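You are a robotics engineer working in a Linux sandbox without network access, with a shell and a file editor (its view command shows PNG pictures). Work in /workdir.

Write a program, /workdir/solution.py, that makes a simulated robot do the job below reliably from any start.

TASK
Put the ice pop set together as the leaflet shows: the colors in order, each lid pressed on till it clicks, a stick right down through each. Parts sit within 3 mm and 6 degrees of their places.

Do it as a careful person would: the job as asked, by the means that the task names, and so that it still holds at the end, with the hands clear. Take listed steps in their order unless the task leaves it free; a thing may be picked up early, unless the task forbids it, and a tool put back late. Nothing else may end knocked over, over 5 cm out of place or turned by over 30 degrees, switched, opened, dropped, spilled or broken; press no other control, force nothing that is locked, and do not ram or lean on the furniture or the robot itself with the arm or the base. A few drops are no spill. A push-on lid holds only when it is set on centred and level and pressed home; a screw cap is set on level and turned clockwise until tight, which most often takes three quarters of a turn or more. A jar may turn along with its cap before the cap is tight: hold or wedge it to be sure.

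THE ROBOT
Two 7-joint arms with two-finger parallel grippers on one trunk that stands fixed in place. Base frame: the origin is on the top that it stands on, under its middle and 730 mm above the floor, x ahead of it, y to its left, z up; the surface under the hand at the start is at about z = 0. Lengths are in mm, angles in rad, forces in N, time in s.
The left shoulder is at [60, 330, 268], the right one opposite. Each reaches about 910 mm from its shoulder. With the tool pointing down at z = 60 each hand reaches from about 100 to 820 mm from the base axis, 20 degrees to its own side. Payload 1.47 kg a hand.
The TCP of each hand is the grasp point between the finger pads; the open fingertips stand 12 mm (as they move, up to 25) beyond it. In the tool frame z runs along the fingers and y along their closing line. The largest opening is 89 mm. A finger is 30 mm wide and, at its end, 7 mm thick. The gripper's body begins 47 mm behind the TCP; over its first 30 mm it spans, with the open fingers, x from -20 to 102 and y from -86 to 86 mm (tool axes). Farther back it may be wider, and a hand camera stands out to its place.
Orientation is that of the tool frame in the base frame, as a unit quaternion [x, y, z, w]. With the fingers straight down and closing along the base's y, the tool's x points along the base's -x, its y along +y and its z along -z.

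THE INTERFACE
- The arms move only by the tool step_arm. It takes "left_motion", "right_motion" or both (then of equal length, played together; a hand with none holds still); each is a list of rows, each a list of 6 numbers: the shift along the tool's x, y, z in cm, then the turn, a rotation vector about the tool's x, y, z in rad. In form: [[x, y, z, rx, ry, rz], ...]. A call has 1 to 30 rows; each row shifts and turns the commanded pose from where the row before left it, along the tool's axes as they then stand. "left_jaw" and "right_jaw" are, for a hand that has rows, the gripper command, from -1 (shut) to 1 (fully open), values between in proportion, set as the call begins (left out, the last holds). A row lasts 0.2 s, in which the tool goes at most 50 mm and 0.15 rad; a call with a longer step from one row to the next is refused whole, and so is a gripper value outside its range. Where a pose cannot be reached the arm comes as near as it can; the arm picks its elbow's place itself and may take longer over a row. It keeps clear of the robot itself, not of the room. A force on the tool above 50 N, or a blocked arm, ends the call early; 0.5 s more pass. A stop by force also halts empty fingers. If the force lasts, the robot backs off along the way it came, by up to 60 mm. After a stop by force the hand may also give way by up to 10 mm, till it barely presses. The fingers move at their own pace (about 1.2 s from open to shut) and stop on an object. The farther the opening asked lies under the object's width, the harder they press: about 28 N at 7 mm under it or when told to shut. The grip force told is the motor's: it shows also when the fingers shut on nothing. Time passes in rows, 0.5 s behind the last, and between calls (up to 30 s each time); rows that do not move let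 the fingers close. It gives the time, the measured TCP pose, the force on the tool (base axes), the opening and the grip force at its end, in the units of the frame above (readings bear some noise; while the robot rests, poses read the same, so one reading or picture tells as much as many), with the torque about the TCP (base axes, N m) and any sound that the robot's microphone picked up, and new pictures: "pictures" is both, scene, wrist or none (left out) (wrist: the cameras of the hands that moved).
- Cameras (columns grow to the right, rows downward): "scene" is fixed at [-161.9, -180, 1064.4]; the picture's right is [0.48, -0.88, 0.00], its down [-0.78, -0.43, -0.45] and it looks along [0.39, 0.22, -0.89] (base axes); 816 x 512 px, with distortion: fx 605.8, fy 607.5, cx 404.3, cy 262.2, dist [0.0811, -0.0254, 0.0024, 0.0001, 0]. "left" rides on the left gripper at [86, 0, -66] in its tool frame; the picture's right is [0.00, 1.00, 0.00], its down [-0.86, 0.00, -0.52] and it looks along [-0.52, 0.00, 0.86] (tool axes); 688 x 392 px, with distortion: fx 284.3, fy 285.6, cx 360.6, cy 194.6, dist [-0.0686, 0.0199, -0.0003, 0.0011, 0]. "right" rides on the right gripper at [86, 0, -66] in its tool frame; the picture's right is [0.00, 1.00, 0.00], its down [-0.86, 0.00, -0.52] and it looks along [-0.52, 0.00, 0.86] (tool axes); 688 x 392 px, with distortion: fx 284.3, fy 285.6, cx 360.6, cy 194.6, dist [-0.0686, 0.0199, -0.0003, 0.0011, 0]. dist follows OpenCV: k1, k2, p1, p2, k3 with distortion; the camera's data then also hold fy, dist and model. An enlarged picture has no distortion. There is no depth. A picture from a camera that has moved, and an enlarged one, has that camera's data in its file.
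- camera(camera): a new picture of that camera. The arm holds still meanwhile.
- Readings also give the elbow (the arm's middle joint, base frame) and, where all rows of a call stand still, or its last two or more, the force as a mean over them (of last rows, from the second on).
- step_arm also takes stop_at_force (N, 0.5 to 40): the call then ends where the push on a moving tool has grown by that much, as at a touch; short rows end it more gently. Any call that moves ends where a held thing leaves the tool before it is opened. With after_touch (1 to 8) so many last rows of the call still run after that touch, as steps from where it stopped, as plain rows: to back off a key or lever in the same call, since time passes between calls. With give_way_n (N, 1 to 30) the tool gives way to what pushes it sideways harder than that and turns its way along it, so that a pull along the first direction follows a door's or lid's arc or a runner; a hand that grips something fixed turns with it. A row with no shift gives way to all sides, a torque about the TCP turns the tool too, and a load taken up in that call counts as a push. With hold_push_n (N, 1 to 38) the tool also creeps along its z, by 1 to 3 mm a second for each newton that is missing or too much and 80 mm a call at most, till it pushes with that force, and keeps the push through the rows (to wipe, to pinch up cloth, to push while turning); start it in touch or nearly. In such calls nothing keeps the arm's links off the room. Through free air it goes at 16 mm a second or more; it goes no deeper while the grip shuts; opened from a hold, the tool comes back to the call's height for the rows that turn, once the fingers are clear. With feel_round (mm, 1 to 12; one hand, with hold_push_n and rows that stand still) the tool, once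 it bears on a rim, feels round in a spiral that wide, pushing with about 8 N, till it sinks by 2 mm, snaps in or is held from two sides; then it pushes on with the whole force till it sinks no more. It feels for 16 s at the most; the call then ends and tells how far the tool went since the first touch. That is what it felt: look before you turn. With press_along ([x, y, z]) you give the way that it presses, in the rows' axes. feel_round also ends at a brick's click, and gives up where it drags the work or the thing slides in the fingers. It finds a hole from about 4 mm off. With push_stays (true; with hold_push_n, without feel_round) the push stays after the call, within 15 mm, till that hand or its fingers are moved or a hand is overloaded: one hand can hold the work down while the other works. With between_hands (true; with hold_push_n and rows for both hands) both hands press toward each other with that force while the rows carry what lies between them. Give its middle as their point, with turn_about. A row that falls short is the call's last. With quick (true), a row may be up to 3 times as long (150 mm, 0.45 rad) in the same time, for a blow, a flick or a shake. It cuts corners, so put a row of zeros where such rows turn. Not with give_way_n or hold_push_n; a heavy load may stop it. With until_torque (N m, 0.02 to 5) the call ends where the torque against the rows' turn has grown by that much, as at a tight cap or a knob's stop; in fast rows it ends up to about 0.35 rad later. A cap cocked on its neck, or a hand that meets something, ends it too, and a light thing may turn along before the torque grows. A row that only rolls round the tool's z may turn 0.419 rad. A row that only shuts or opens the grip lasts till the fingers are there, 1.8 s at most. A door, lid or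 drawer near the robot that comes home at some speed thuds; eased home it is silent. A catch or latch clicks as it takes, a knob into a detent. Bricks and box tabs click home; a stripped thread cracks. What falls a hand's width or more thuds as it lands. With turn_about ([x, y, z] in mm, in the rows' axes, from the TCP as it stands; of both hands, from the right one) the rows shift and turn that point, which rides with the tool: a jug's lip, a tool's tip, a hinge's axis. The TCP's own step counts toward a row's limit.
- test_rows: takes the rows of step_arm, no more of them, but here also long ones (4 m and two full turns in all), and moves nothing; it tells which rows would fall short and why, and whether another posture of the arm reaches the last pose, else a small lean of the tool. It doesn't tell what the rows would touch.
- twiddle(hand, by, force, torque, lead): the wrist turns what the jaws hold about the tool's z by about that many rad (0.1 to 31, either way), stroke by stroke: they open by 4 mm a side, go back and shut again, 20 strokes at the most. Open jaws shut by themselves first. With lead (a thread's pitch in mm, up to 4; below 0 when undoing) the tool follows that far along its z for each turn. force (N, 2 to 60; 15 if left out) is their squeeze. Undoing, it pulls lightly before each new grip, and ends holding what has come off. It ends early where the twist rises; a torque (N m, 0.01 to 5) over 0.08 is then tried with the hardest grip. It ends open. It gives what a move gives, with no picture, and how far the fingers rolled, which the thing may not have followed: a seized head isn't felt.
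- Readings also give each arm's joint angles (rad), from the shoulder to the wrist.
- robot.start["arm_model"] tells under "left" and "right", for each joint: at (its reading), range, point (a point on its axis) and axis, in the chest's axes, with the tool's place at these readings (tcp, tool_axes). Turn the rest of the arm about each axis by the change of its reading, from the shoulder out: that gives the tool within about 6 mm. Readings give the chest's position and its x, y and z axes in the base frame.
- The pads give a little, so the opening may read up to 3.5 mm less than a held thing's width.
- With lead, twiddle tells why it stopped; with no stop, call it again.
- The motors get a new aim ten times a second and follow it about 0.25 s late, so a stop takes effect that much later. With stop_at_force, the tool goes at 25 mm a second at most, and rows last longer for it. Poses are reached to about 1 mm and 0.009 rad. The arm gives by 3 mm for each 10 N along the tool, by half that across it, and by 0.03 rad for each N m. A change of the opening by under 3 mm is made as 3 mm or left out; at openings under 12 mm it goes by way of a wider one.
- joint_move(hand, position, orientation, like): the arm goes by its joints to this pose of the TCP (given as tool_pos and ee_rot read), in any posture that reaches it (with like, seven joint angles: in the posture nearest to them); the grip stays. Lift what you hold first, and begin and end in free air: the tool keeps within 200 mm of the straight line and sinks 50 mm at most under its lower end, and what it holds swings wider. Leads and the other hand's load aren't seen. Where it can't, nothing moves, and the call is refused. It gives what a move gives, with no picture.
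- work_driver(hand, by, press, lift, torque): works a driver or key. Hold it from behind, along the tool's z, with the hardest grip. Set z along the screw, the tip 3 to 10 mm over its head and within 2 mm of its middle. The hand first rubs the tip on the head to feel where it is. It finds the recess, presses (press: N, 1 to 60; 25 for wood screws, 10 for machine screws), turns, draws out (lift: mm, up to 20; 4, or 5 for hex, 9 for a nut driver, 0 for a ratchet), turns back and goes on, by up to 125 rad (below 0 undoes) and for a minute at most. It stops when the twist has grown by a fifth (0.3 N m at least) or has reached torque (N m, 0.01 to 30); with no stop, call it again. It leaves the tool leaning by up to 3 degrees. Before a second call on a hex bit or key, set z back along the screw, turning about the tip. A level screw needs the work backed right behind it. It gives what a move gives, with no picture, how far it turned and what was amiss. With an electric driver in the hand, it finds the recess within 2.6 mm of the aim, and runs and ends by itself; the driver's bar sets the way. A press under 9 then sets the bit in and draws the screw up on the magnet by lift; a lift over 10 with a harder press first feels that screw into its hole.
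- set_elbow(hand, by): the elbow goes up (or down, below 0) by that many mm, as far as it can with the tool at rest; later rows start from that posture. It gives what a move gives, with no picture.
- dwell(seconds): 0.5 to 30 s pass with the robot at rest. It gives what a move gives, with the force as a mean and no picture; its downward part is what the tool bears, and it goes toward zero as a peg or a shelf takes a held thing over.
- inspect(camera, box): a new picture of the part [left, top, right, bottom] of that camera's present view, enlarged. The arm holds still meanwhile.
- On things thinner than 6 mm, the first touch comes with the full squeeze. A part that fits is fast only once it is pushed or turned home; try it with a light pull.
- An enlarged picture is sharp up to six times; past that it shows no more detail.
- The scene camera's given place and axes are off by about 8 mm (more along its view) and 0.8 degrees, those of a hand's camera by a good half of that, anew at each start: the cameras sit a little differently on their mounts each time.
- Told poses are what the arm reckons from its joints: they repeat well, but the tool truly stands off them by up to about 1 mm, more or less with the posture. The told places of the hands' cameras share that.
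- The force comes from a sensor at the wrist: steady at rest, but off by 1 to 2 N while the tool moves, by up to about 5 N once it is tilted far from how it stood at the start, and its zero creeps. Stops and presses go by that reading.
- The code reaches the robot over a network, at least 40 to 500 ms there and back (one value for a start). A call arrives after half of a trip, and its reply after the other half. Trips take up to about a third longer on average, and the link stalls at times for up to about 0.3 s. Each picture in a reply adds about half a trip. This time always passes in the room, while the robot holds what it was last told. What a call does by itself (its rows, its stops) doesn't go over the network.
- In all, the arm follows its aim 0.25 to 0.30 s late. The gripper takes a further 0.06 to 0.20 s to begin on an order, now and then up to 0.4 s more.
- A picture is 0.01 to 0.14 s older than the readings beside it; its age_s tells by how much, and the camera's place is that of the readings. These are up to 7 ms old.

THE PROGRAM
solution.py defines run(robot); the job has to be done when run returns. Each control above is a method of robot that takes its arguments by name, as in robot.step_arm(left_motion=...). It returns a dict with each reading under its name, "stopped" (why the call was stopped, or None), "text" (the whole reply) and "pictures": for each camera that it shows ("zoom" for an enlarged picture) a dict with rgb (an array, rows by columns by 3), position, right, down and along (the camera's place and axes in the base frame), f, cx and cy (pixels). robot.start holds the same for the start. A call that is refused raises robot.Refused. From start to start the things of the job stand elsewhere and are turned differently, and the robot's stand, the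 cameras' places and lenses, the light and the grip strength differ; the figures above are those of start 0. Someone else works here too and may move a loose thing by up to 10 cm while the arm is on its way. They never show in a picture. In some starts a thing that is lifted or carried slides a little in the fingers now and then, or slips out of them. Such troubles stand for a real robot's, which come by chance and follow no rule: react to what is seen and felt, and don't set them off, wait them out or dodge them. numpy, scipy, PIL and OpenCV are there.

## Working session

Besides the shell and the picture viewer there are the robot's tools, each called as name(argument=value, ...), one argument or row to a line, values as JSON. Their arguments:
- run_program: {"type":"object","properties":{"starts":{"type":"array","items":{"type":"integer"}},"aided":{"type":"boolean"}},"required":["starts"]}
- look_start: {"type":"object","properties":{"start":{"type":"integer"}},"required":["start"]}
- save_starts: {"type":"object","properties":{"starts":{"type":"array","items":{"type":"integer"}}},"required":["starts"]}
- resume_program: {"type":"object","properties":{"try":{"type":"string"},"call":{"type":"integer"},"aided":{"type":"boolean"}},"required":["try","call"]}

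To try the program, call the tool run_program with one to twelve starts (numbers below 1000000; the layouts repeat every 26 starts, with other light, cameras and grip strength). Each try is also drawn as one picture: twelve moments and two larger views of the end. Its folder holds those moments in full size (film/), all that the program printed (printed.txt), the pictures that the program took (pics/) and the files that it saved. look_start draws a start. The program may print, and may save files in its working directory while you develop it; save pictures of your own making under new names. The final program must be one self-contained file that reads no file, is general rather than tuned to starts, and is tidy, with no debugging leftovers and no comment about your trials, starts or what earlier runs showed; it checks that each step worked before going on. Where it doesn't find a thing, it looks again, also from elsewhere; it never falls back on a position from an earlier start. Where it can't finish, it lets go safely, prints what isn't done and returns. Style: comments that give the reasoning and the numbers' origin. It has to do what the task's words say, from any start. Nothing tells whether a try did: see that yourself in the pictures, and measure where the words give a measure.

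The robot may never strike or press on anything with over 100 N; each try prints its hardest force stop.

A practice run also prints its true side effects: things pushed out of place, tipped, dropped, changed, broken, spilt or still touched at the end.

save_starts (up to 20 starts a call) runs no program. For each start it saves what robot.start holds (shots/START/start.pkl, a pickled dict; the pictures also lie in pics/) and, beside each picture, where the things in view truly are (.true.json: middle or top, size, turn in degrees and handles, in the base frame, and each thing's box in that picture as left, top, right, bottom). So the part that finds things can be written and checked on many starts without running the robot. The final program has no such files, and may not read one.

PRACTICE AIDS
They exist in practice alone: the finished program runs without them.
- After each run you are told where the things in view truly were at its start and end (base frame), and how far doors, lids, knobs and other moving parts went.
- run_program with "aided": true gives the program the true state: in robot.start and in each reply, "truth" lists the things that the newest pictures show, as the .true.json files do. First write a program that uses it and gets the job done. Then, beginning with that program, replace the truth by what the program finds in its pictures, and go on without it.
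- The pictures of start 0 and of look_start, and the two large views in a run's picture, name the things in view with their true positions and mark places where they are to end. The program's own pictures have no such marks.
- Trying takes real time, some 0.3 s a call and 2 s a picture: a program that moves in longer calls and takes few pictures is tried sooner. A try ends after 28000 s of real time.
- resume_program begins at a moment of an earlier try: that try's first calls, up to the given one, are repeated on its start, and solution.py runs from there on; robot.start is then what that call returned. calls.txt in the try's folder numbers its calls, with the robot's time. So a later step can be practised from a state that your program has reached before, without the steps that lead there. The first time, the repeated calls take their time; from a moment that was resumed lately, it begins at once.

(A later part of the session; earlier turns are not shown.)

View /workdir/runs/072_start160/film.png

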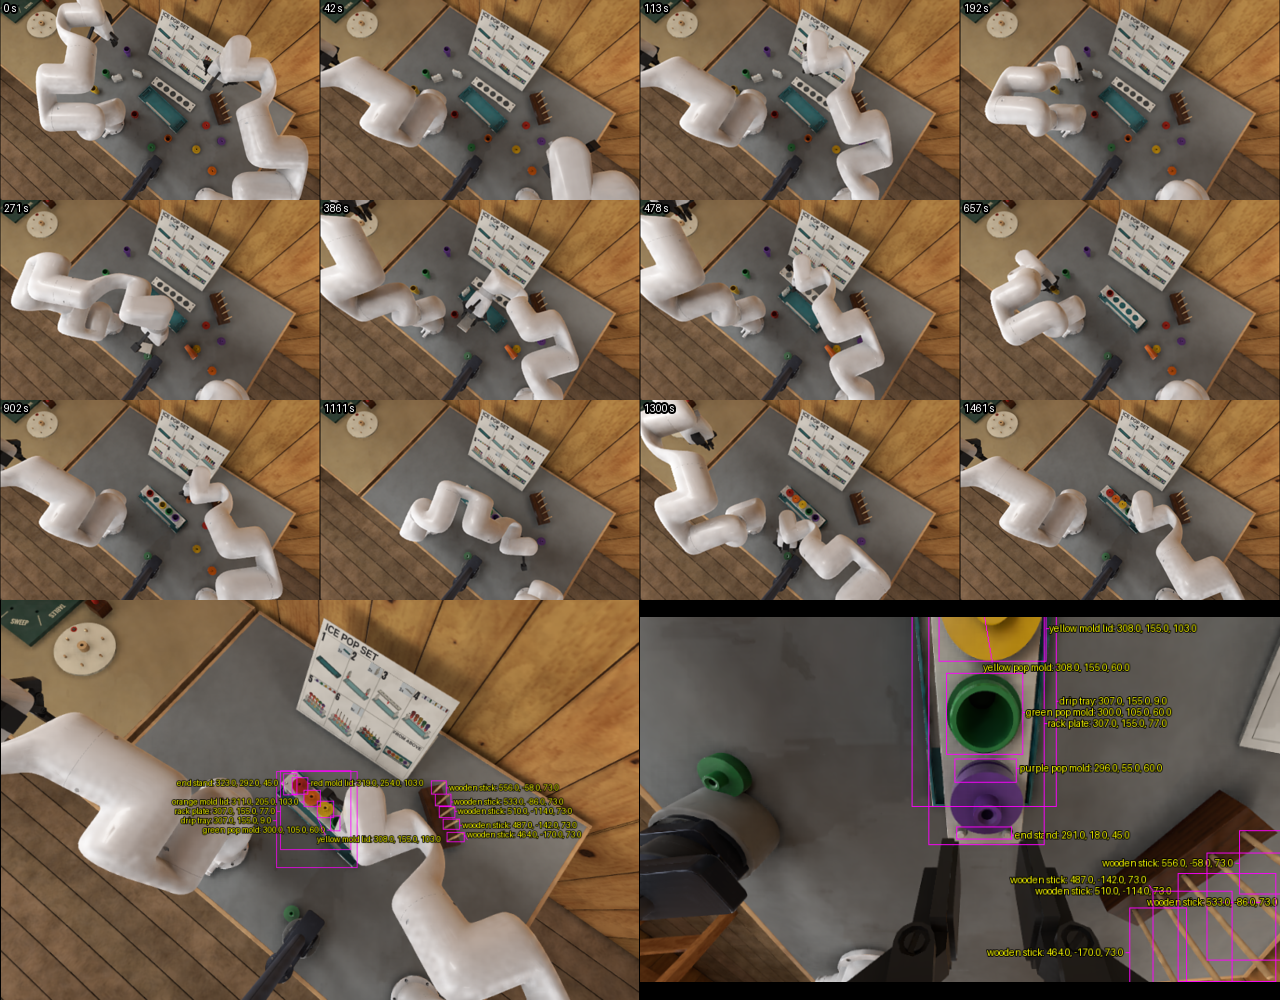

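```bash
cd /workdir; cat src/h_planning.py src/k_job.py
```

```text
# ---------------------------------------------------------------------------------------------
# Planning: which hand takes a part, and how
# ---------------------------------------------------------------------------------------------

CRUISE = 100.0          # fingertips and loads travel this high, above the loose parts (82 at most)
LID_TIPS_BACK = 40.0    # a lid let go on its edge at this lean settles upright; by its shape, up to 64


class Grip:
    """A way to hold a part that has that lean (and spin about its own z): where it is that wide, at
    that point of it. The fingers' lowest corner comes depth mm below the point. A tilted hand reaches
    nearer or farther, but has less of its pads on the part. With shy, the point lies that share of
    the way over to their foremost corner, which keeps them back from a column that the part stands
    against. A fallen part is taken with the hand tilted one way and set upright with it tilted the
    other, so half its lean is the best tilt. A tight grip only lifts it out of a tight place."""

    def __init__(self, width, point, depth, tilt, yaw=0.0, lean=0.0, spin=0.0, cost=0.0, shy=0.0,
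                 slant=0.0, tight=False):
        self.width, self.tilt, self.lean, self.tight = width, tilt, lean, tight
        self.opening = min(width + (8 if tight else 16), WIDEST)
        # These grips serve under the robot's shoulder, so their way up has to slant.
        self.slant = 0.7 if shy or (abs(tilt) > 40 and not lean) else slant
        self.cost = cost + abs(abs(tilt) - (0 if tight else lean / 2)) / 2 + 40 * self.slant + 10 * shy
        sin, cos = np.sin(np.radians(tilt)), np.cos(np.radians(tilt))
        # The point lies on the pads, as far from their ends as from one of their sides.
        inset = depth / (cos + abs(sin))
        across = np.sign(sin) * (15 - inset) * (1 - 2 * shy)
        self.pinch = np.array([-across, 0, fingertip_reach(width) - inset])     # in the tool frame
        rest = frame(pitch=lean) @ frame(yaw=spin)
        self.tool = (inverse(rest) @ tool_down(carry(rest, np.r_[0, 0, point][-3:]), yaw, tilt)
                     @ frame(-self.pinch))

    def fits(self, gap):
        """The opening reads up to 3.5 mm under a held thing's width."""
        return max(self.width - 4.5, 2) < gap < self.width + 2


def way_up(tool, slant):
    """A hand's way for each mm of height, along its pads. On a slant a tilted hand also draws back."""
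    ahead, across = tool[:3, 2] * (1, 1, 0), tool[:3, 1]
    way = UP - slant * ahead / max(np.linalg.norm(ahead), 0.3)
    if abs(across[2]) > 0.1:
        way -= (way @ across) * across
    return way / max(way[2], 0.3)


def grips(width, point, depth, tilts=(0, 15, -15, 23, -23, 30, -30, 45, 60), **how):
    return [Grip(width, point, depth, tilt, **how) for tilt in tilts]


# With its camera upward a hand can tilt by 65 degrees over the table, with it downward by 35.
GRIPS = {
    STAND: (grips(12, 54, 12, yaw=90) + grips(56, 57, 12, cost=6)
            + grips(12, (0, 20, 54), 9, (30, 45, 60), yaw=90, shy=1)
            + grips(12, (0, 20, 54), 9, (-30, -45), yaw=-90, shy=1)
            + grips(56, 57, 8, (30, -30, 45, -45, 60), shy=1)
            + grips(56, 50, 5.5, (0, 30, 45, 60), lean=FALLEN[STAND][0])
            + grips(56, 30, 5.5, (0, 30, 45, 60), yaw=180, lean=FALLEN[STAND][0], cost=15)
            + grips(12, (0, -14, 50), 12, (0, 45, 60), lean=90, spin=-90)),      # on its narrow side
    PLATE: (grips(56, 5, 3.5, [0])
            + grips(56, 7.5, 3, (0, 20, -20), cost=8)               # when it lies askew on something
            + grips(56, (45, 0, 7.5), 3, (0, 20, -20), cost=30)
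            # With one edge against something: by the wall between the other and the middle hole.
            + grips(9.8, (0, 23.1, 5), 3.5, [0], cost=35) + grips(9.8, (0, -23.1, 5), 3.5, [0], cost=35)),
    MOLD: (grips(37, 74, 6.5)                   # by the neck, which stays above the plate
           + grips(43, 64, 8, (30, -30, 45, -45, 60), shy=1)
           + grips(43, 64, 14, (0, 22, 37, 52), lean=FALLEN[MOLD][0])
           + grips(43, 64, 14, (0, 30, 50), yaw=180, lean=FALLEN[MOLD][0], cost=15)
           + grips(30, 20, 9, (-35, -42), yaw=180, lean=180, shy=1)),
    LID: (grips(16, 18.5, 6)                    # by the chimney; the tips press on the deck
          + grips(44.3, 10, 1.6, (30, -30), shy=0.5, cost=30)
          + grips(44.3, 6, 9, (0, 65), lean=FALLEN[LID][0])
          + grips(44.3, 6, 9, (0, -35), yaw=180, lean=FALLEN[LID][0])
          + grips(44.3, 6, 7, [20], lean=180)),
    STICK: (grips(6, STICK_LENGTH - 15, 10, (0, 15, -15, 30, -30))
            + grips(6, STICK_LENGTH - 25, 2.2, (30, 45, 60), lean=90)
            + grips(6, STICK_LENGTH / 2, 2.2, (0, 30, 60), lean=90)),
    POP: grips(16, LID_ON_MOLD + 18.5, 6, (0, 15, -15, 23, -23, 30, -30)),      # by the lid's chimney
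}


def tight_grips(lean, *holds, yaws=(0, 180), spin=0.0):
    """Tight grips for each (width, point, depth), from both sides, also for under the rack."""
    tilts = (0, 15, 30, 45, 60, -15, -30)
    return [Grip(*hold, tilt, yaw, lean, spin, slant=slant, tight=True)
            for hold, yaw, slant, tilt in itertools.product(holds, yaws, (0, 0.7, 1.5), tilts)]


# Anywhere along the part, or from end to end; an upright stand by one of its pegs; a stand on its
# narrow side and a plate on its edge by their faces.
TIGHT_GRIPS = {
    STAND: (tight_grips(FALLEN[STAND][0], (56, 4, 8), (56, 30, 6.5), (56, 62, 4.5))
            + tight_grips(FALLEN[STAND][0], (82, (0, -PEG_Y, 41), 6.2), (82, (0, PEG_Y, 41), 6.2),
                          yaws=(90, 270))
            + tight_grips(0, (7, (0, PEG_Y, 76), 6), yaws=range(0, 360, 45))
            + tight_grips(90, (12, (0, -20, 42), 8), spin=-90)),
    PLATE: (tight_grips(0, (56, 7.5, 3), (56, (45, 0, 7.5), 3))
            + tight_grips(90, (10, (0, -22, 5), 6), (10, (45, -22, 5), 6), (10, (-45, -22, 5), 6),
                          yaws=(90, 270), spin=-90)),
    MOLD: (tight_grips(FALLEN[MOLD][0], (27.5, 6, 7), (32, 35, 7), (43, 70, 7))
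           + tight_grips(FALLEN[MOLD][0], (80, 40, 6), yaws=(90, 270))
           + tight_grips(180, (27.5, 6, 7), yaws=[0])),
    LID: (tight_grips(FALLEN[LID][0], (44.3, 6, 5)) + tight_grips(180, (44.3, 6, 5), yaws=[0])
          + tight_grips(90, (LID_DECK, (-18, 0, 6), 5), yaws=(90, 270))),
    STICK: tight_grips(90, *((6, STICK_LENGTH - back, 2.2) for back in (5, 25, 45, STICK_LENGTH / 2))),
}


class Seat:
    """Where a part goes: at offset from the middle of its supports, depth mm after it enters.
    A seat without supports is a spot on the table; there it may be let go in another pose."""

    def __init__(self, supports, offset, depth=0.0, slanted=None):
        self.supports, self.offset, self.depth, self.slanted = supports, offset, depth, slanted

    @property
    def pose(self):
        if len(self.supports) == 2:
            first, second = (support.pose[:3, 3] for support in self.supports)
            x, y, _ = second - first
            return frame((first + second) / 2, np.degrees(np.arctan2(y, x))) @ self.offset
        return self.supports[0].pose @ self.offset if self.supports else self.offset

    @property
    def release(self):
        return self.pose if self.slanted is None else self.slanted

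    @property
    def rise(self):
        """From seated to the height at which the part arrives."""
        return max(CRUISE - self.pose[2, 3], self.depth + 35) if self.supports else CRUISE


def spot_for(part, place, lean):
    """A seat on the table for a part that is let go with that lean."""
    release = place @ part.shape.lying(lean)
    return Seat([], place @ part.shape.lying(0), slanted=release) if lean < 45 else Seat([], release)


# Which hand takes the part with which grip from which pose, and how the tool stands at both ends.
Plan = collections.namedtuple("Plan", "cost arm grip start pick place seat", defaults=(None, None))


class Planner(Survey):
    """Plans how a part gets to its seat."""

    def __init__(self, robot):
        super().__init__(robot)
        self.failed = []            # (arm, tool pose) that did not work

    def approach(self, arm, grip, part, pose, rise, but=(), slant=0.0):
        """The cost and tool pose of the best way to come down on a part that lies so, of those
        that its symmetry allows."""
        tools = np.array([pose @ frame(yaw=turn) @ grip.tool
                          for turn in np.arange(0, 360, part.shape.period or 15)])
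        tools = [tool for tool in tools if tool[2, 2] < -0.3 and abs(tool[2, 1]) < 0.35 + 0.37 * grip.tight
                 and not any(who is arm and distance(tool, bad) < 25 and angle_between(tool, bad) < 20
                             for who, bad in self.failed)]
        if not tools:
            return np.inf, None
        joints, reached = self.reach(arm, [shifted(tool, height * way_up(tool, slant)) for tool in tools
                                           for height in (0, 15, rise / 2, rise)])
        joints, reached = joints.reshape(-1, 4, 7), reached.reshape(-1, 4).all(1)
        reached &= abs(np.diff(joints, axis=1)).max((1, 2)) < 0.8
        if not reached.any():
            return np.inf, None
        tools, joints, kin = np.array(tools)[reached], joints[reached], arm.kinematics
        room = self.room(arm, grip.opening, [part, *but], floor=0.0)
        clear = room.clearance(joints.reshape(-1, 7), True).reshape(-1, 4)
        if slant:
            laden = self.room(arm, grip.width, [part], load_balls(part.shape, inverse(grip.tool)), floor=0.0)
            clear[:, 2] = np.minimum(clear[:, 2], laden.clearance(joints[:, 2]))
        slack = np.minimum(joints - kin.low, kin.high - joints).min((1, 2))
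        costs = (np.where(clear.min(1) > 2, np.maximum(20 - clear, 0).sum(1) / 2, np.inf)
                 + 40 * np.maximum(0.3 - slack, 0) + 20 * np.maximum(1.1 - joints[..., 3].min(1), 0)
                 + 40 * abs(tools[:, 2, 1]) + abs(joints[:, 0, 6] - arm.joints[6]) / 4)
        for k in costs.argsort()[:np.isfinite(costs).sum()]:
            # The plate is thin enough to lie between those four heights.
            between = np.linspace(joints[k, :-1], joints[k, 1:], 6)[1:-1].reshape(-1, 7)
            if clear[k].min() > 20 or room.clearance(between, True).min() > 1:
                return costs[k], tools[k]
        return np.inf, None

    def comes_free(self, part, pose, up):
        """Whether the part passes everything on that way up, but for what it stands in."""
        points = carry(pose, np.linspace(part.shape.corners, part.shape.middle, 6))
        others = [thing for thing in self.known(part) + self.fixed
                  if Solids([thing]).distance(points, 1).min() > -4]
        gaps = Solids(others).distance(np.array([points + height * up for height in range(0, 100, 5)]), 1)
        return gaps.min() > min(gaps[0].min(), 0) - 2.5

    def ways_to(self, part, pose, tight=False):
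        """The first half of a plan for each way to take the part from that pose, best first."""
        starts = [pose]
        if part.shape is STICK and lean_of(pose) > 45:      # either end may become its top
            starts.append(restated(STICK, pose, reverse=True))
        choices = GRIPS[part.shape] + TIGHT_GRIPS.get(part.shape, []) * tight
        ways = []
        for start, arm, grip in itertools.product(starts, self.arms, choices):
            if abs(lean_of(start) - grip.lean) < 75:
                cost, tool = self.approach(arm, grip, part, start, CRUISE, slant=grip.slant)
                if np.isfinite(cost) and (pose is not part.pose or part.former is None
                                          or self.comes_free(part, start, way_up(tool, grip.slant))):
                    ways.append(Plan(cost + grip.cost, arm, grip, start, tool))
        return sorted(ways, key=lambda way: way.cost)

    def approach_seat(self, arm, grip, part, seat):
        """Like approach, for the seat. A part that lay on its side is first stood on the table, to be
        taken anew where the camera sees it well; a stick alone cannot stand. A slanting grip is a last
        resort for a seat, and so is a tilted one for a lid, which level fingertips press most evenly."""
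        pressed = part.shape is LID and bool(seat.supports)
        if seat.supports and ((grip.lean and part.shape is not STICK) or (pressed and grip.width > 16)):
            return np.inf, None
        cost, tool = self.approach(arm, grip, part, seat.release, seat.rise, seat.supports * pressed)
        return cost + 80 * bool(seat.supports and grip.slant) + 60 * bool(pressed and grip.tilt), tool

    def plan(self, part, ways, seat):
        """The best plan to take the part to the seat in one of these ways; None if there is none."""
        best = None
        for way in ways:
            if not (best and best.cost < way.cost):
                cost, place = self.approach_seat(way.arm, way.grip, part, seat)
                if way.cost + cost < (best.cost if best else np.inf):
                    best = way._replace(cost=way.cost + cost, place=place, seat=seat)
        return best

    def free_spots(self, part, lean=0.0):
        """Seats on the table with room round them, those nearest to the part and tray first."""
        spots = grid(range(-100, 640, 30), range(-660, 661, 30), [0])
        yaws = np.arange(0, 360 if lean > 10 else part.shape.period or 1, 45)
        # Its footprint is taken for a row of discs.
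        half = abs(carry(part.shape.lying(lean), part.shape.corners)).max(0) * (1, 1, 0)
        radius = half[:2].min()
        spine = np.linspace(-1, 1, 1 + 2 * int(half.max() / radius))[:, None] * np.maximum(half - radius, 0)
        discs = spots[:, None, None] + [carry(frame(15 * UP, yaw), spine) for yaw in yaws]
        room = Solids(self.known(part) + self.fixed).distance(discs, radius + 70)
        for normal, place, _ in self.sides:
            room = np.minimum(room, place - discs @ normal - 30)
        room = room.min(2) - radius
        detour = sum(np.linalg.norm(spots - thing.pose[:3, 3], axis=1) for thing in (part, self.tray))
        chosen = []
        for k in np.argsort(detour / 8 - np.minimum(room.max(1), 70)):
            if room[k].max() > 25 and all(np.linalg.norm(spots[k] - spots[other]) > 60 for other in chosen):
                chosen.append(k)
        return [spot_for(part, frame(spots[k], yaw), lean) for k in chosen[:25] for yaw in yaws[room[k] > 25]]

    def route(self, part, seat):
        """The next move toward the seat; None if there is none. Where no one grip serves both
        ends, that is a move to a free spot from which another grip, or the other hand, goes on.
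        A part that cannot be set upright from where it lies is first laid down elsewhere."""
        ways = self.ways_to(part, part.pose)
        best = self.plan(part, ways, seat)
        lowest = best.cost if best else np.inf
        upright = LID_TIPS_BACK if part.shape is LID and lean_of(part.pose) > 75 else 0
        leans = [upright] * (part.shape is not STICK)
        if part.shape is STICK or lean_of(part.pose) > 10:
            leans += FALLEN[part.shape][:1]
        for lean in leans if ways else ():
            for count, stop in enumerate(self.free_spots(part, lean) if lean == upright or not best else ()):
                if lowest < 40 + 4 * count:
                    break
                goal = seat
                if lean != upright and part.shape is not STICK:
                    goal = spot_for(part, stop.pose @ inverse(part.shape.lying(lean)), upright)
                first = self.plan(part, ways, stop)
                second = first and self.plan(part, self.ways_to(part, stop.pose), goal)
                if second and first.cost + second.cost + 30 < lowest:
                    best, lowest = first, first.cost + second.cost + 30
        return best

    def clear_away(self, thing, parts):
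        """A plan that takes the thing out into the open, away from these parts, and lays it down
        as it lay or in the nearest way that it can rest; None if there is none. Where the hand
        cannot lay a fallen part down squarely, the plan has no seat, and that is left to its feel."""
        ways = self.ways_to(thing, thing.pose, tight=True)
        if not ways:
            return None
        now = lean_of(thing.pose)
        rest = min([0] + FALLEN[thing.shape], key=lambda lean: abs(lean - now))
        for lean in [rest] + [now] * int(thing.shape is not PLATE and min(now, 3 * abs(now - rest)) > 45):
            for spot in self.free_spots(thing, lean):
                if min(distance(spot.pose, part.pose) for part in parts) > 130 + thing.shape.radius:
                    if plan := self.plan(thing, ways, spot):
                        return plan
        return ways[0] if now > 10 and thing in parts else None

    def neighbours(self, parts):
        """These parts and the loose ones near them, the nearest first."""
        nearness = {thing: min(distance(thing.pose, part.pose) for part in parts) for thing in self.known()
                    if thing.shape in FALLEN and not (thing.seated or thing.base)}
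        return [thing for thing in sorted(nearness, key=nearness.get)
                if nearness[thing] < 100 + thing.shape.radius]


# ---------------------------------------------------------------------------------------------
# The job
# ---------------------------------------------------------------------------------------------

MOVES = 12              # the most that one part is given, with relays and mishaps
# The plate's play on the pegs and a mold's in the plate add up to nearly 4 mm. Of the 3 mm allowed,
# the stick's play in the lid takes 0.5 and the measure's doubt 0.8, which leaves 1.7. A nudge lands
# within about 1.2 mm, so the first rounds of centring ask for that.
CENTRED = (1.2, 1.3, 1.4, 1.5, 1.6, 1.7, 1.7, 1.7)


class Assembly(Handler):
    """Works through the leaflet."""

    def steps(self):
        """The leaflet's steps, each as a list of (part, seat)."""
        yield [(stand, Seat([self.tray], frame((x, 0, TRAY_FLOOR)), SOCKET_TOP - TRAY_FLOOR))
               for stand, x in zip(self.stands, (-SOCKET_X, SOCKET_X))]
        yield [(self.plate, Seat(self.stands, frame(STAND_TOP * UP), PEG_TOP - STAND_TOP))]
        if self.plate.pose[:3, 0] @ self.tray.pose[:3, 0] < 0:
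            self.plate.pose = self.plate.pose @ frame(yaw=180)
        hung = PLATE_TOP - COLLAR_UNDERSIDE
        yield [(mold, Seat([self.plate], frame((PITCH * (k - 2), 0, hung)), COLLAR_UNDERSIDE))
               for k, mold in enumerate(self.molds)]
        yield [(lid, Seat([mold], frame(LID_ON_MOLD * UP), MOLD_TOP - LID_ON_MOLD))
               for lid, mold in zip(self.lids, self.molds)]
        below = LID_ON_MOLD - MOLD_FLOOR
        yield [(stick, Seat([lid], frame(-below * UP), LID_TOP + below))
               for stick, lid in zip(self.sticks, self.lids)]

    def still_to_do(self):
        """What is left of the first step that is not done."""
        left = ([(part, seat) for part, seat in step if not part.seated] for step in self.steps())
        return next(filter(None, left), [])

    def next_move(self, to_do):
        """(part, plan). What has fallen into the tray comes first, as it may be in the others' way.
        A part that cannot go on from where it is is taken out into the open. Where that cannot be
        done, ways that have failed are tried again, and then its neighbours moved."""
        seats, parts = dict(to_do), [part for part, _ in to_do]
        while True:
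            for part in filter(self.in_tray, self.known()):
                if plan := (part in seats and self.route(part, seats[part])) or self.clear_away(part, [part]):
                    return part, plan
                if move := self.uncover(part):
                    return move
            for part, seat in to_do:
                if plan := self.route(part, seat):
                    return part, plan
            stuck = [part for part in parts if not self.ways_to(part, part.pose)]
            for thing in stuck if self.failed else self.neighbours(parts):
                if plan := self.clear_away(thing, parts):
                    return thing, plan
            if not self.failed:
                raise Blocked(f"no hand can take the {parts[0].name} to its place")
            self.failed.clear()

    def uncover(self, part):
        """(thing, plan) that takes the nearest mold out of the rack, or at last the plate off it; None
        if no hand would get at the part even then. The steps build the rack up again afterwards."""
        things = self.things
        self.things = [thing for thing in things if thing in self.stands or not thing.seated]
        ways = self.ways_to(part, part.pose, tight=True)
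        self.things = things
        covers = [mold for mold in self.molds if mold.seated] or [self.plate] * self.plate.seated
        for cover in sorted(covers, key=lambda cover: np.linalg.norm(cover.middle - part.middle)):
            self.regroup(cover)
            if plan := ways and self.clear_away(cover, [part]):
                return cover, plan
        self.regroup()
        return None

    def regroup(self, leaving=None):
        """A mold that is out of the rack, or leaving it, counts as one thing with its lid and stick."""
        for mold, lid, stick in zip(self.molds, self.lids, self.sticks):
            whole = lid.seated and (mold is leaving or not mold.seated)
            if whole != (mold.shape is POP):
                mold.shape = POP if whole else MOLD
                for rider, height in ((lid, LID_ON_MOLD), (stick, MOLD_FLOOR))[:1 + stick.seated]:
                    rider.pose = None if whole else shifted(mold.pose, height * UP)
                    rider.base = None if whole else self.tray

    def move(self, part, plan):
        """One move of a part. After a mishap the hand is emptied and the things are found again,
        so that the next move starts from what is truly there."""
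        note("PLAN", part.name, plan.arm.hand, "tilt", plan.grip.tilt, "width", plan.grip.width, "cost", plan.cost, "relay" * (not (plan.seat and plan.seat.supports)), plan.pick, plan.place)
        arm, tool = plan.arm, plan.pick
        try:
            self.pick(part, plan)
            if not plan.seat:
                self.put_aside(arm)
                raise Missing(part, "has been set down by feel")
            tool = plan.place
            self.place(part, plan)
        except Trouble as trouble:
            note("TROUBLE", trouble)
            print(f"Recovering: {trouble}.")
            lost = [trouble.thing] if isinstance(trouble, Missing) else []
            if not isinstance(trouble, Dropped):
                self.failed.append((arm, tool))
            if arm.load:
                lost.append(part)
                with contextlib.suppress(Dropped):
                    self.put_aside(arm)
            self.let_go(arm, arm.gap + 10 * isinstance(trouble, Dropped))
            if isinstance(trouble, Dropped) and distance(part.pose, part.former) < 40:
                part.pose, lost = part.former, []       # it has hardly left its place; the next look tells
            for thing in lost:
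                self.find_again(thing)
        checkpoint(self, part.name)

    def assemble(self):
        self.floor = CRUISE - 15
        self.stands.sort(key=lambda stand: carry(inverse(self.tray.pose), stand.middle)[0])
        moves = collections.Counter()
        while to_do := self.still_to_do():
            part, plan = self.next_move(to_do)
            moves[part] += 1
            if moves[part] > MOVES:
                raise Trouble(f"the {part.name} would not go into its place")
            self.move(part, plan)
            self.regroup()
        self.centre_molds()

    def measure_set(self):
        """The way from each lid to its place over the tray. Lids and tray are measured in the same
        pictures, one picture at a time, so that the arm's errors cancel."""
        places = np.array([(PITCH * (k - 2), 0) for k in range(len(self.lids))])
        for arm in sorted(self.arms, key=lambda arm: arm.parked):
            sums, weights = np.zeros(places.shape), np.zeros(len(places))
            for view in self.circle(arm, self.tray):
                (tray, trust), *lids = [
                    fit([view], thing, Solids(self.known(thing)), (3, 3, 0, 0, 0, bool(thing.shape.period)))
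                    for thing in (self.tray, *self.lids)]
                weight = smoothstep(np.minimum([share for _, share in lids], trust), GOOD_FIT, 0.8)
                sums += weight[:, None] * [(inverse(tray) @ pose)[:2, 3] for pose, _ in lids]
                weights += weight
            if weights.min() > 1:
                note("SEEN", arm.hand, *(sums / weights[:, None] - places), weights)
                return (places - sums / weights[:, None]) @ self.tray.pose[:3, :2].T
        raise Trouble("the finished set could not be measured")

    def centre_molds(self):
        """Pressing lids and feeding sticks in shifts the molds within their play. Each that is too
        far off is taken by its lid's chimney, with the stick between the fingers, and moved back."""
        for count, limit in enumerate(CENTRED, 1):
            off = [(k, way) for k, way in enumerate(self.measure_set()) if np.linalg.norm(way) > limit]
            if not off:
                return
            for k, way in off if count < len(CENTRED) else ():
                with contextlib.suppress(Trouble):      # the next measure tells what has come of it
                    # Each nudge drags the plate, and with it the other molds, along by about a tenth.
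                    self.nudge(self.lids[k], self.molds[k], way / (0.9 + 0.1 * len(off)))
            checkpoint(self, "nudge")
        raise Trouble("off their middles: " + ", ".join(
            f"the {self.molds[k].name} by {np.linalg.norm(way):.1f} mm" for k, way in off))

    def nudge(self, lid, mold, way):
        options = [(*self.approach(arm, grip, lid, lid.pose, CRUISE, [mold]), arm, grip)
                   for arm in self.arms for grip in GRIPS[LID] if not (grip.lean or grip.slant)]
        cost, tool, arm, grip = min(options, key=lambda each: each[0] + 10 * each[2].parked + each[3].cost)
        if not np.isfinite(cost):
            raise Blocked(f"no hand can get at the {lid.name}")
        try:
            self.grasp(lid, Plan(cost, arm, grip, lid.pose, tool), RACK_TOP)
            lid.pose = shifted(lid.pose, way)
            goal = lid.pose @ inverse(lid.grip)
            for _ in range(4):
                if np.linalg.norm((goal - arm.pose)[:2, 3]) > 0.4:
                    self.glide(arm, goal, pause=2)
            note("NUDGE", lid.name, arm.hand, way, "left", (goal - arm.pose)[:3, 3], "force", arm.force)
        except Blocked:
            self.failed.append((arm, tool))
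            raise
        finally:
            self.let_go(arm, grip.opening, RACK_TOP)

    def withdraw(self):
        """Empties the hands and takes them away from the set."""
        for arm in sorted(self.arms, key=lambda arm: not arm.load):
            with contextlib.suppress(Trouble):
                if arm.load:
                    self.put_aside(arm)
                self.park(arm)
```

```bash
cd /workdir; cat src/i_handling.py
```

```text
# ---------------------------------------------------------------------------------------------
# Handling: measuring a part and its seat, picking it up and setting it in
# ---------------------------------------------------------------------------------------------

GOOD_FIT = 0.4          # share of a part's edge found in the picture; wrong places stay under 0.3
TOUCH = 5.0             # N; the force sensor errs by up to 3 N while the tool moves
SLIDE = 14.0            # the most that a part is taken to have slid down in the hand unseen
SIDEWAYS_GIVE = 0.15    # mm/N, the arm's give across the tool
# A part that meets the rim of its seat is tried again at these offsets, times the width of the range
# in which it goes in. They reach farthest along the hand's heading, where the camera judges worst.
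PROBES = np.array([(0, 0, 0), (1, 0, 0), (-1, 0, 0), (0, 0.7, 0), (0, -0.7, 0), (2, 0, 0), (-2, 0, 0)])
CATCH = {STAND: 2.5, PLATE: 2.0, MOLD: 6.0, LID: 1.3, STICK: 3.0, POP: 6.0}


def landmarks(thing, near):
    """Points on the thing's edges; on a large thing only those close to that point."""
    loops = [loop for _, loop in thing.shape.marks] + [thing.shape.corners]
    points = carry(thing.pose, np.vstack(loops))
    if thing.shape.radius > 100:
        points = points[np.linalg.norm((points - near)[:, :2], axis=1) < 70]
    return points[::1 + len(points) // 60]


def lowest_point(tool, gap):
    return finger_shape(gap).bottom(tool)


class Handler(Planner):
    """Moves one part at a time."""

    # Measuring ---------------------------------------------------------------------------------

    def visible(self, arm, pose, thing, points):
        """The share of these points of the thing that the camera sees with the tool at that pose."""
        view = arm.view.with_gap(arm.gap).from_tool(pose)
        if thing.shape is PLATE and unit(carry(inverse(thing.pose), view.eye))[2] < 0.25:
            return 0.0      # the edges that are fitted all lie on its top
        others = self.known(thing, arm.load) + self.fixed
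        held = [arm.load.at(pose @ arm.load.grip)] if arm.load else []
        seen = view.sees(points, Solids(others + held), 6)
        # A stick has no outline against another.
        alike = Solids([other for other in self.sticks if other in others and thing.shape is STICK])
        return (seen & ~alike.hide(points, 2 * points - view.eye, margin=5)).mean()

    def backdrop(self, arm, pose):
        """The share of the load's outline that has bare table behind it with the tool at that pose."""
        eye = (pose @ TOOL_TO_CAMERA)[:3, 3]
        corners = carry(pose @ arm.load.grip, arm.load.shape.corners[::3])
        points = np.linspace(corners, corners.mean(0), 3).reshape(-1, 3)
        ground = eye + (points - eye) * eye[2] / np.maximum(eye[2] - points[:, 2:], 40)
        hidden = Solids(self.known(arm.load) + self.fixed).hide(ground * (1, 1, 0), eye, 10, margin=12)
        return ((self.overhang(ground) == 0) & ~hidden).mean()

    def vantages(self, arm, pose, worth):
        """Takes the hand to the place near that pose that is worth the most, and then to two others
        if asked. The tool keeps its direction, so that the arm errs there much as at the pose."""
        heading = frame(yaw=yaw_of(pose) + 180)[:3, :3]
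        shifts = grid((-100, -50, 0, 35, 70, 110), (0, -70, 70), (0, 50, 110))
        poses = np.array([shifted(pose, heading @ shift) for shift in shifts])
        joints, reached = self.reach(arm, poses)
        load = load_balls(arm.load.shape, arm.load.grip) if arm.load else ()
        clear = self.room(arm, arm.gap, load=load).clearance(joints)
        merits = np.full(len(poses), -np.inf)
        for k in np.flatnonzero(reached & (clear > 4)):
            merits[k] = worth(poses[k]) - np.linalg.norm(shifts[k]) / 700 - max(14 - clear[k], 0) / 40
        for _ in range(3):
            best = merits.argmax()
            if not np.isfinite(merits[best]):
                return
            note("vantage", shifts[best], merits[best], clear[best])
            merits[np.linalg.norm(shifts - shifts[best], axis=1) < 60] = -np.inf
            try:
                self.go(arm, poses[best])
            except Blocked:
                continue
            yield

    def observe(self, arm, pose, thing, points):
        """Measures a resting thing from that pose, or from as near it as shows these points."""
        trouble = Blocked(f"the {arm.hand} hand cannot get a view of the {thing.name}")
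        for _ in self.vantages(arm, pose, lambda tool: min(self.visible(arm, tool, thing, points), 0.85)):
            if self.measure_resting(arm, thing, points):
                return
            trouble = Missing(thing)
        raise trouble

    def measure(self, arm, thing, points, trials, about):
        """Fits the thing to an enlarged picture of these points; None if it is not there. A trial
        is (handicap, spread) and maybe a motion to start from: one picture leaves some motions open,
        so an unlikely one has to fit clearly better."""
        view = self.zoom(arm, points, 12)
        others = Solids(self.known(thing) + self.links(arm))
        # A part that has fallen into the tray lies in the rack's shade, and shows less of its edge.
        best, lead = None, GOOD_FIT - 0.1 * self.in_tray(thing)
        for handicap, spread, *motion in trials if view else ():
            if lead < 1 - handicap:
                keep_case(view, thing, self.known(thing), spread, about)
                guess = thing.at(about @ motion[0] @ inverse(about) @ thing.pose) if motion else thing
                pose, share = fit([view], guess, others, spread, about)
                if thing.shape is STICK:    # the block's grain passes for up to 0.7 of one, but is darker
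                    share -= 0.35 * (1 - painted(view, thing.at(pose), others))
                note("measure", thing.name, "share", share, "pose", pose, "change", inverse(about) @ pose @ inverse(thing.pose) @ about)
                keep(view, thing.at(pose), self.known(thing))
                if share - handicap > lead:
                    best, lead = pose, share - handicap
        return best

    def measure_resting(self, arm, thing, points):
        """Measures a thing that rests on the table or in the rack, so that its height is known.
        Tells whether it is there."""
        standing = lean_of(thing.pose) < 10
        turn = 1.0 if thing.shape.radius > 100 else 2.5 * (bool(thing.shape.period) or not standing)
        lean = 1.5 * (thing.shape is STICK and standing)        # sticks stand loosely in their holes
        about = frame(points[points[:, 2] > np.median(points[:, 2]) - 1].mean(0), yaw_of(thing.pose))
        # Upright, these show 0.65 of their edge or more; a stand that has tipped still passes for 0.45,
        # and a tray that has been moved along its sides for 0.55.
        more = 0.15 * (standing and thing.shape in (STAND, MOLD, LID)) + 0.22 * (thing is self.tray)
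        # The narrow trial is for faint edges next to strong ones, which draw the wide one away.
        trials = [(more, (4, 4, 0.3, lean, lean, turn)),
                  (more + 0.1, (1, 1, 0.3, lean / 2, lean / 2, turn / 2))]
        pose = self.measure(arm, thing, points, trials, about)
        # The plate's holes repeat, so a close look cannot tell how far it has been moved.
        if pose is None or (thing is self.plate and distance(pose, thing.pose) > 8):
            return False
        thing.pose = shifted(pose, (thing.pose[2, 3] - pose[2, 3]) * UP)
        return True

    def measure_load(self, arm, grip, near):
        """Finds how the part lies in the hand. The pads centre it and square it up between them,
        but it can slide and swing along them, downward above all. Edges behind it would pass for
        its own, so it is held over bare table for that."""
        part = arm.load
        turn = 0.7 * bool(part.shape.period)
        swing = {PLATE: 0.6, STICK: 2.0}.get(part.shape, 1.0)
        drop = 0.5 if part.shape is STICK else 6.0      # a stick's slide looks like a swing; a touch tells
        trials = [(0, (0.8, 0.5, drop, 0.4, swing, turn)), (0.1, (3, 0.5, drop, 0.4, 4 * swing, turn)),
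                  (0.15, (6, 0.5, 6, 0.4, 10 * swing, turn))]
        if part.shape is STAND:     # held so deep that it stays in after a long slide, and then swings
            trials += [(0.05, (1, 0.5, 3, 0.4, 3, turn), frame(-slide * UP, pitch=angle))
                       for slide in (8, 16) for angle in (-8, 0, 8)]
        for _ in self.vantages(arm, near, lambda tool: self.backdrop(arm, tool)):
            self.check_load(arm, grip)
            pose = self.measure(arm, part, carry(part.pose, part.shape.corners), trials,
                                frame(carry(arm.pose, grip.pinch), yaw_of(arm.pose)))
            if pose is not None:
                part.pose, part.grip = pose, inverse(arm.pose) @ pose
                return
        raise Trouble(f"the {part.name} does not lie in the hand as it should")

    def check_load(self, arm, grip):
        if not grip.fits(arm.gap):
            raise Trouble(f"the {arm.hand} hand has no proper hold of the {arm.load.name}")

    # Moving near things ------------------------------------------------------------------------

    def align(self, arm, pose):
        """Goes gently to the pose, and takes up what the arm falls short of it."""
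        if not self.glide(arm, pose, stride=20.0, pause=2, stop_at_force=3 * TOUCH):
            raise Blocked(f"the {arm.hand} arm was stopped: {self.readings['stopped']}")
        if distance(arm.pose, pose) > 3 or angle_between(arm.pose, pose) > 2:
            raise Blocked(f"the {arm.hand} hand did not get to {np.round(pose[:3, 3])}")
        if np.linalg.norm(arm.pose[:2, 3] - pose[:2, 3]) > 0.7:
            self.glide(arm, pose, pause=2)

    def lower(self, arm, pose):
        """Straight down to the pose, or until it touches something; tells by how much it is short
        of the pose. A true touch stops the hand twice at the same height. The stop comes 0.3 s late,
        so the second try goes at half the pace."""
        height, stride = np.inf, 5.0
        while height - arm.pose[2, 3] > 1:
            height = arm.pose[2, 3]
            if self.glide(arm, pose, stride=stride, stop_at_force=TOUCH):
                break
            stride = 2.5
        return arm.pose[2, 3] - pose[2, 3]

    def raise_hand(self, arm, by, slant=0.0):
        self.glide(arm, shifted(arm.pose, by * way_up(arm.pose, slant)), stride=15.0, pause=2)

    def press(self, arm, force):
        """Presses straight down until a click or that force, and eases off. The arm gives sideways
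        under a load, which would drag the rack along, so the push grows in small steps, each of
        which takes that back."""
        def step(down):
            aim = shifted(line, (arm.pose[2, 3] - down - line[2, 3]) * UP)
            self.glide(arm, shifted(aim, SIDEWAYS_GIVE * (arm.force - zero) * (1, 1, 0)), pause=2)
            return (arm.force - zero)[2]

        line, zero = arm.pose, arm.force * (1, 1, 0)
        push = 0.0
        for _ in range(30):
            if self.clicked or push > force:
                break
            push = step(1.5)
        for _ in range(20):
            if push < 3:
                break
            push = step(-2.0)

    # Moving a part -----------------------------------------------------------------------------

    def grasp(self, part, plan, top):
        """Comes down on the part from above that height and shuts the jaws on it."""
        arm, grip, part.pose = plan.arm, plan.grip, plan.start
        hold = inverse(part.pose) @ plan.pick
        tips = lowest_point(plan.pick, grip.width)
        over = top + 6 - tips
        hover = max(over + 30, CRUISE + 10 - tips)
        up = way_up(plan.pick, grip.slant)
        self.set_jaws(arm, grip.opening)
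        self.observe(arm, shifted(plan.pick, hover * up), part, landmarks(part, part.middle))
        target = part.pose @ hold
        self.travel(arm, shifted(target, hover * up))
        if not self.can_glide(arm, target, shifted(target, CRUISE * up)):
            raise Blocked(f"the {arm.hand} hand cannot get down to the {part.name}")
        self.align(arm, shifted(target, over * up))
        # The last look comes from just above it: it may have been moved meanwhile.
        points = landmarks(part, part.middle)
        if self.visible(arm, arm.pose, part, points) > 0.4:
            if not self.measure_resting(arm, part, points):
                raise Missing(part)
            target = part.pose @ hold
            if distance(arm.pose, shifted(target, over * up)) > 2:
                self.align(arm, shifted(target, over * up))
        # A lying stick is so thin that the fingertips have to feel for what it lies on.
        feel = 2.0 * (part.shape is STICK and grip.lean > 0)
        short = self.lower(arm, shifted(target, -feel * UP))
        if short > 2 + feel:
            raise Blocked(f"the fingers met something on their way down to the {part.name}")
        if feel and self.readings["stopped"]:
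            self.raise_hand(arm, 0.8)
        self.glide(arm, gap=0, pause=2)
        if not grip.fits(arm.gap):
            self.glide(arm, gap=grip.opening, pause=2)
            raise Blocked(f"the fingers did not shut on the {part.name} as they should")
        part.grip = inverse(arm.pose) @ part.pose
        # Shutting has pushed it to the middle between the pads.
        part.grip[1, 3] -= carry(part.grip @ hold, grip.pinch)[1]

    def pick(self, part, plan):
        self.grasp(part, plan, part.shape.top(part.pose))
        plan.arm.load, part.former, part.seated = part, part.pose, False
        self.raise_hand(plan.arm, CRUISE, plan.grip.slant)
        part.base = None
        self.check_load(plan.arm, plan.grip)

    def seated_tool(self, arm, seat):
        """The tool's pose with its load in the seat, turned as little as its symmetry allows."""
        part = arm.load
        turn = yaw_of(inverse(seat.release) @ part.pose)
        if part.shape.period:
            turn -= wrapped(turn, part.shape.period)
        return seat.release @ frame(yaw=turn) @ inverse(part.grip)

    def insert(self, part, plan, probes):
        """Measures the supports with the hand that brings the part, and sets the part in."""
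        arm, seat = plan.arm, plan.seat
        above = shifted(plan.place, seat.rise * UP)
        for support in seat.supports:
            self.observe(arm, above, support, landmarks(support, seat.pose[:3, 3]))
        self.measure_load(arm, plan.grip, above)
        target = self.seated_tool(arm, seat)
        self.travel(arm, shifted(target, seat.rise * UP))
        if not self.can_glide(arm, target):
            raise Blocked(f"the {arm.hand} hand cannot take the {part.name} down")
        for offset in CATCH[part.shape] * PROBES[:probes if seat.supports else 1]:
            aim = shifted(target, carry(frame(yaw=yaw_of(target)), offset))
            self.align(arm, shifted(aim, (seat.depth + SLIDE) * UP))
            weight = -arm.force[2]
            self.clicked = False    # the touch alone may already snap a lid on
            short = self.lower(arm, shifted(aim, -8 * UP)) - 8
            note("touch", part.name, "off", arm.pose[:3, 3] - target[:3, 3])
            self.check_load(arm, plan.grip)
            # On a rim or a peg it stops at least 6 mm short; a stick, 58 mm.
            if -4 < short < (SLIDE if part.shape is STICK else 4):
                if part.shape is LID and seat.supports:
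                    self.press(arm, 35)
                    if not self.clicked:
                        raise Misfit(f"the {part.name} did not click")
                return
            self.back_off(arm, weight)
            slide = short - seat.depth
            if -5 < slide <= 2.5:       # it was on the rim, or on the bevel inside that
                continue
            if part.shape is STICK and seat.supports and short > SLIDE:
                slide = self.sound(arm, shifted(aim, (seat.depth + LID_DECK - LID_TOP) * UP))
            elif slide < 0:
                break
            # It has slid down in the hand by that much, and needs another look.
            part.grip = inverse(arm.pose) @ shifted(part.pose, -slide * UP)
            break
        raise Misfit(f"the {part.name} does not go into its place")

    def back_off(self, arm, weight):
        """Lifts the load off what it has met. A stand that has jammed askew in its socket takes the
        tray's end along, which weighs 1.7 N; it is rocked about its foot until that drops back."""
        self.raise_hand(arm, SLIDE)
        level, foot = arm.pose, frame(arm.load.pose[:3, 3], yaw_of(arm.pose))
        for angle in (5, -5, 10, -10, 15, -15) * (arm.load.shape is STAND):
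            if -arm.force[2] < weight + 0.9:
                break
            note("rock", angle, arm.force, weight)
            self.glide(arm, foot @ frame(pitch=angle) @ inverse(foot) @ level, stop_at_force=2 * TOUCH)
            self.glide(arm, level, pause=2)

    def sound(self, arm, level):
        """How far a stick has slid down in the hand. With the tool at that level its tip should
        meet the lid's deck, which it feels for 15 mm aside, between the chimney and the edge."""
        beside = level @ frame((0, 15, 0))
        self.raise_hand(arm, max(level[2, 3] + 35 - arm.pose[2, 3], 15))
        self.align(arm, shifted(beside, (arm.pose[2, 3] - beside[2, 3]) * UP))
        slide = self.lower(arm, shifted(beside, -20 * UP)) - 20
        note("sound", slide)
        return slide * bool(self.readings["stopped"])

    def place(self, part, plan):
        arm, seat = plan.arm, plan.seat
        for probes in (1, 3, len(PROBES)):
            try:
                self.insert(part, plan, probes)
                break
            except (Misfit, Missing) as trouble:
                if probes == len(PROBES) or not arm.load:
                    raise
                note("TROUBLE in place", trouble)
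                self.raise_load(arm, seat.pose[2, 3] + seat.rise)
                if isinstance(trouble, Missing):
                    self.find_again(trouble.thing)
                    plan = plan._replace(place=self.approach_seat(arm, plan.grip, part, seat)[1])
                    if plan.place is None or not (trouble.thing.seated or trouble.thing is self.tray):
                        raise Blocked(f"the {arm.hand} hand no longer reaches the place of the {part.name}")
        self.let_go(arm, plan.grip.width + 10)
        part.pose = frame((*part.pose[:2, 3], seat.pose[2, 3]), yaw_of(part.pose), lean_of(seat.pose))
        if seat.supports:
            part.seated, part.base = True, self.tray
        points = landmarks(part, part.middle)
        if not (self.visible(arm, arm.pose, part, points) > 0.4 and self.measure_resting(arm, part, points)):
            self.observe(arm, arm.pose, part, points)
        note("placed", part.name, "off seat", inverse(seat.pose) @ part.pose, "in tray", inverse(self.tray.pose) @ part.pose)
        # One picture hardly tells how far away a stick is; once in its lid, it stands where that does.
        astray = seat.supports and distance(part.pose, seat.pose) > (20 if part.shape is STICK else 8)
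        if astray or (seat.supports and part.shape is STICK):
            part.pose = seat.pose
        if astray:
            raise Missing(part)

    def raise_load(self, arm, level):
        """Straight up, until the load's lowest point is at that level."""
        self.raise_hand(arm, max(level - arm.load.shape.bottom(arm.load.pose), 0))

    def let_go(self, arm, gap, top=0.0):
        """Opens the jaws, and goes straight up until the fingers are clear of what they held."""
        top = arm.load.shape.top(arm.load.pose) if arm.load else top
        arm.load = None
        self.glide(arm, gap=gap, pause=2)
        self.raise_hand(arm, max(max(top + 35, CRUISE + 10) - lowest_point(arm.pose, gap), 0))

    def put_aside(self, arm):
        """Sets the load down by feel, however it lies in the hand: on a free spot if the hand gets
        to one, else where it is."""
        part = arm.load
        self.raise_load(arm, RACK_TOP)
        height = arm.pose[2, 3] - part.shape.bottom(part.pose)
        room = self.room(arm, arm.gap + 20, floor=0.0)
        spots = self.free_spots(part, lean_of(part.pose) * (part.shape is not PLATE))
        for spot, turn in itertools.product(spots, (0, 180)):
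            # The hand keeps its tilt, and turns the part as the spot has it.
            tool = frame(yaw=yaw_of(spot.pose) + turn - yaw_of(part.pose)) @ shifted(arm.pose, -part.middle)
            tool = shifted(tool, carry(spot.pose, part.shape.middle))
            tool[2, 3] = height
            joints, reached = self.reach(arm, [tool, shifted(tool, CRUISE * UP)])
            if reached.all() and room.clearance(joints, True).min() > 2:
                with contextlib.suppress(Blocked):
                    self.go(arm, shifted(tool, CRUISE * UP))
                    break
        down = min(arm.pose[2, 3] - height + 25, lowest_point(arm.pose, arm.gap) - 2)
        self.lower(arm, shifted(arm.pose, -down * UP))
        self.let_go(arm, arm.gap + 20)
```

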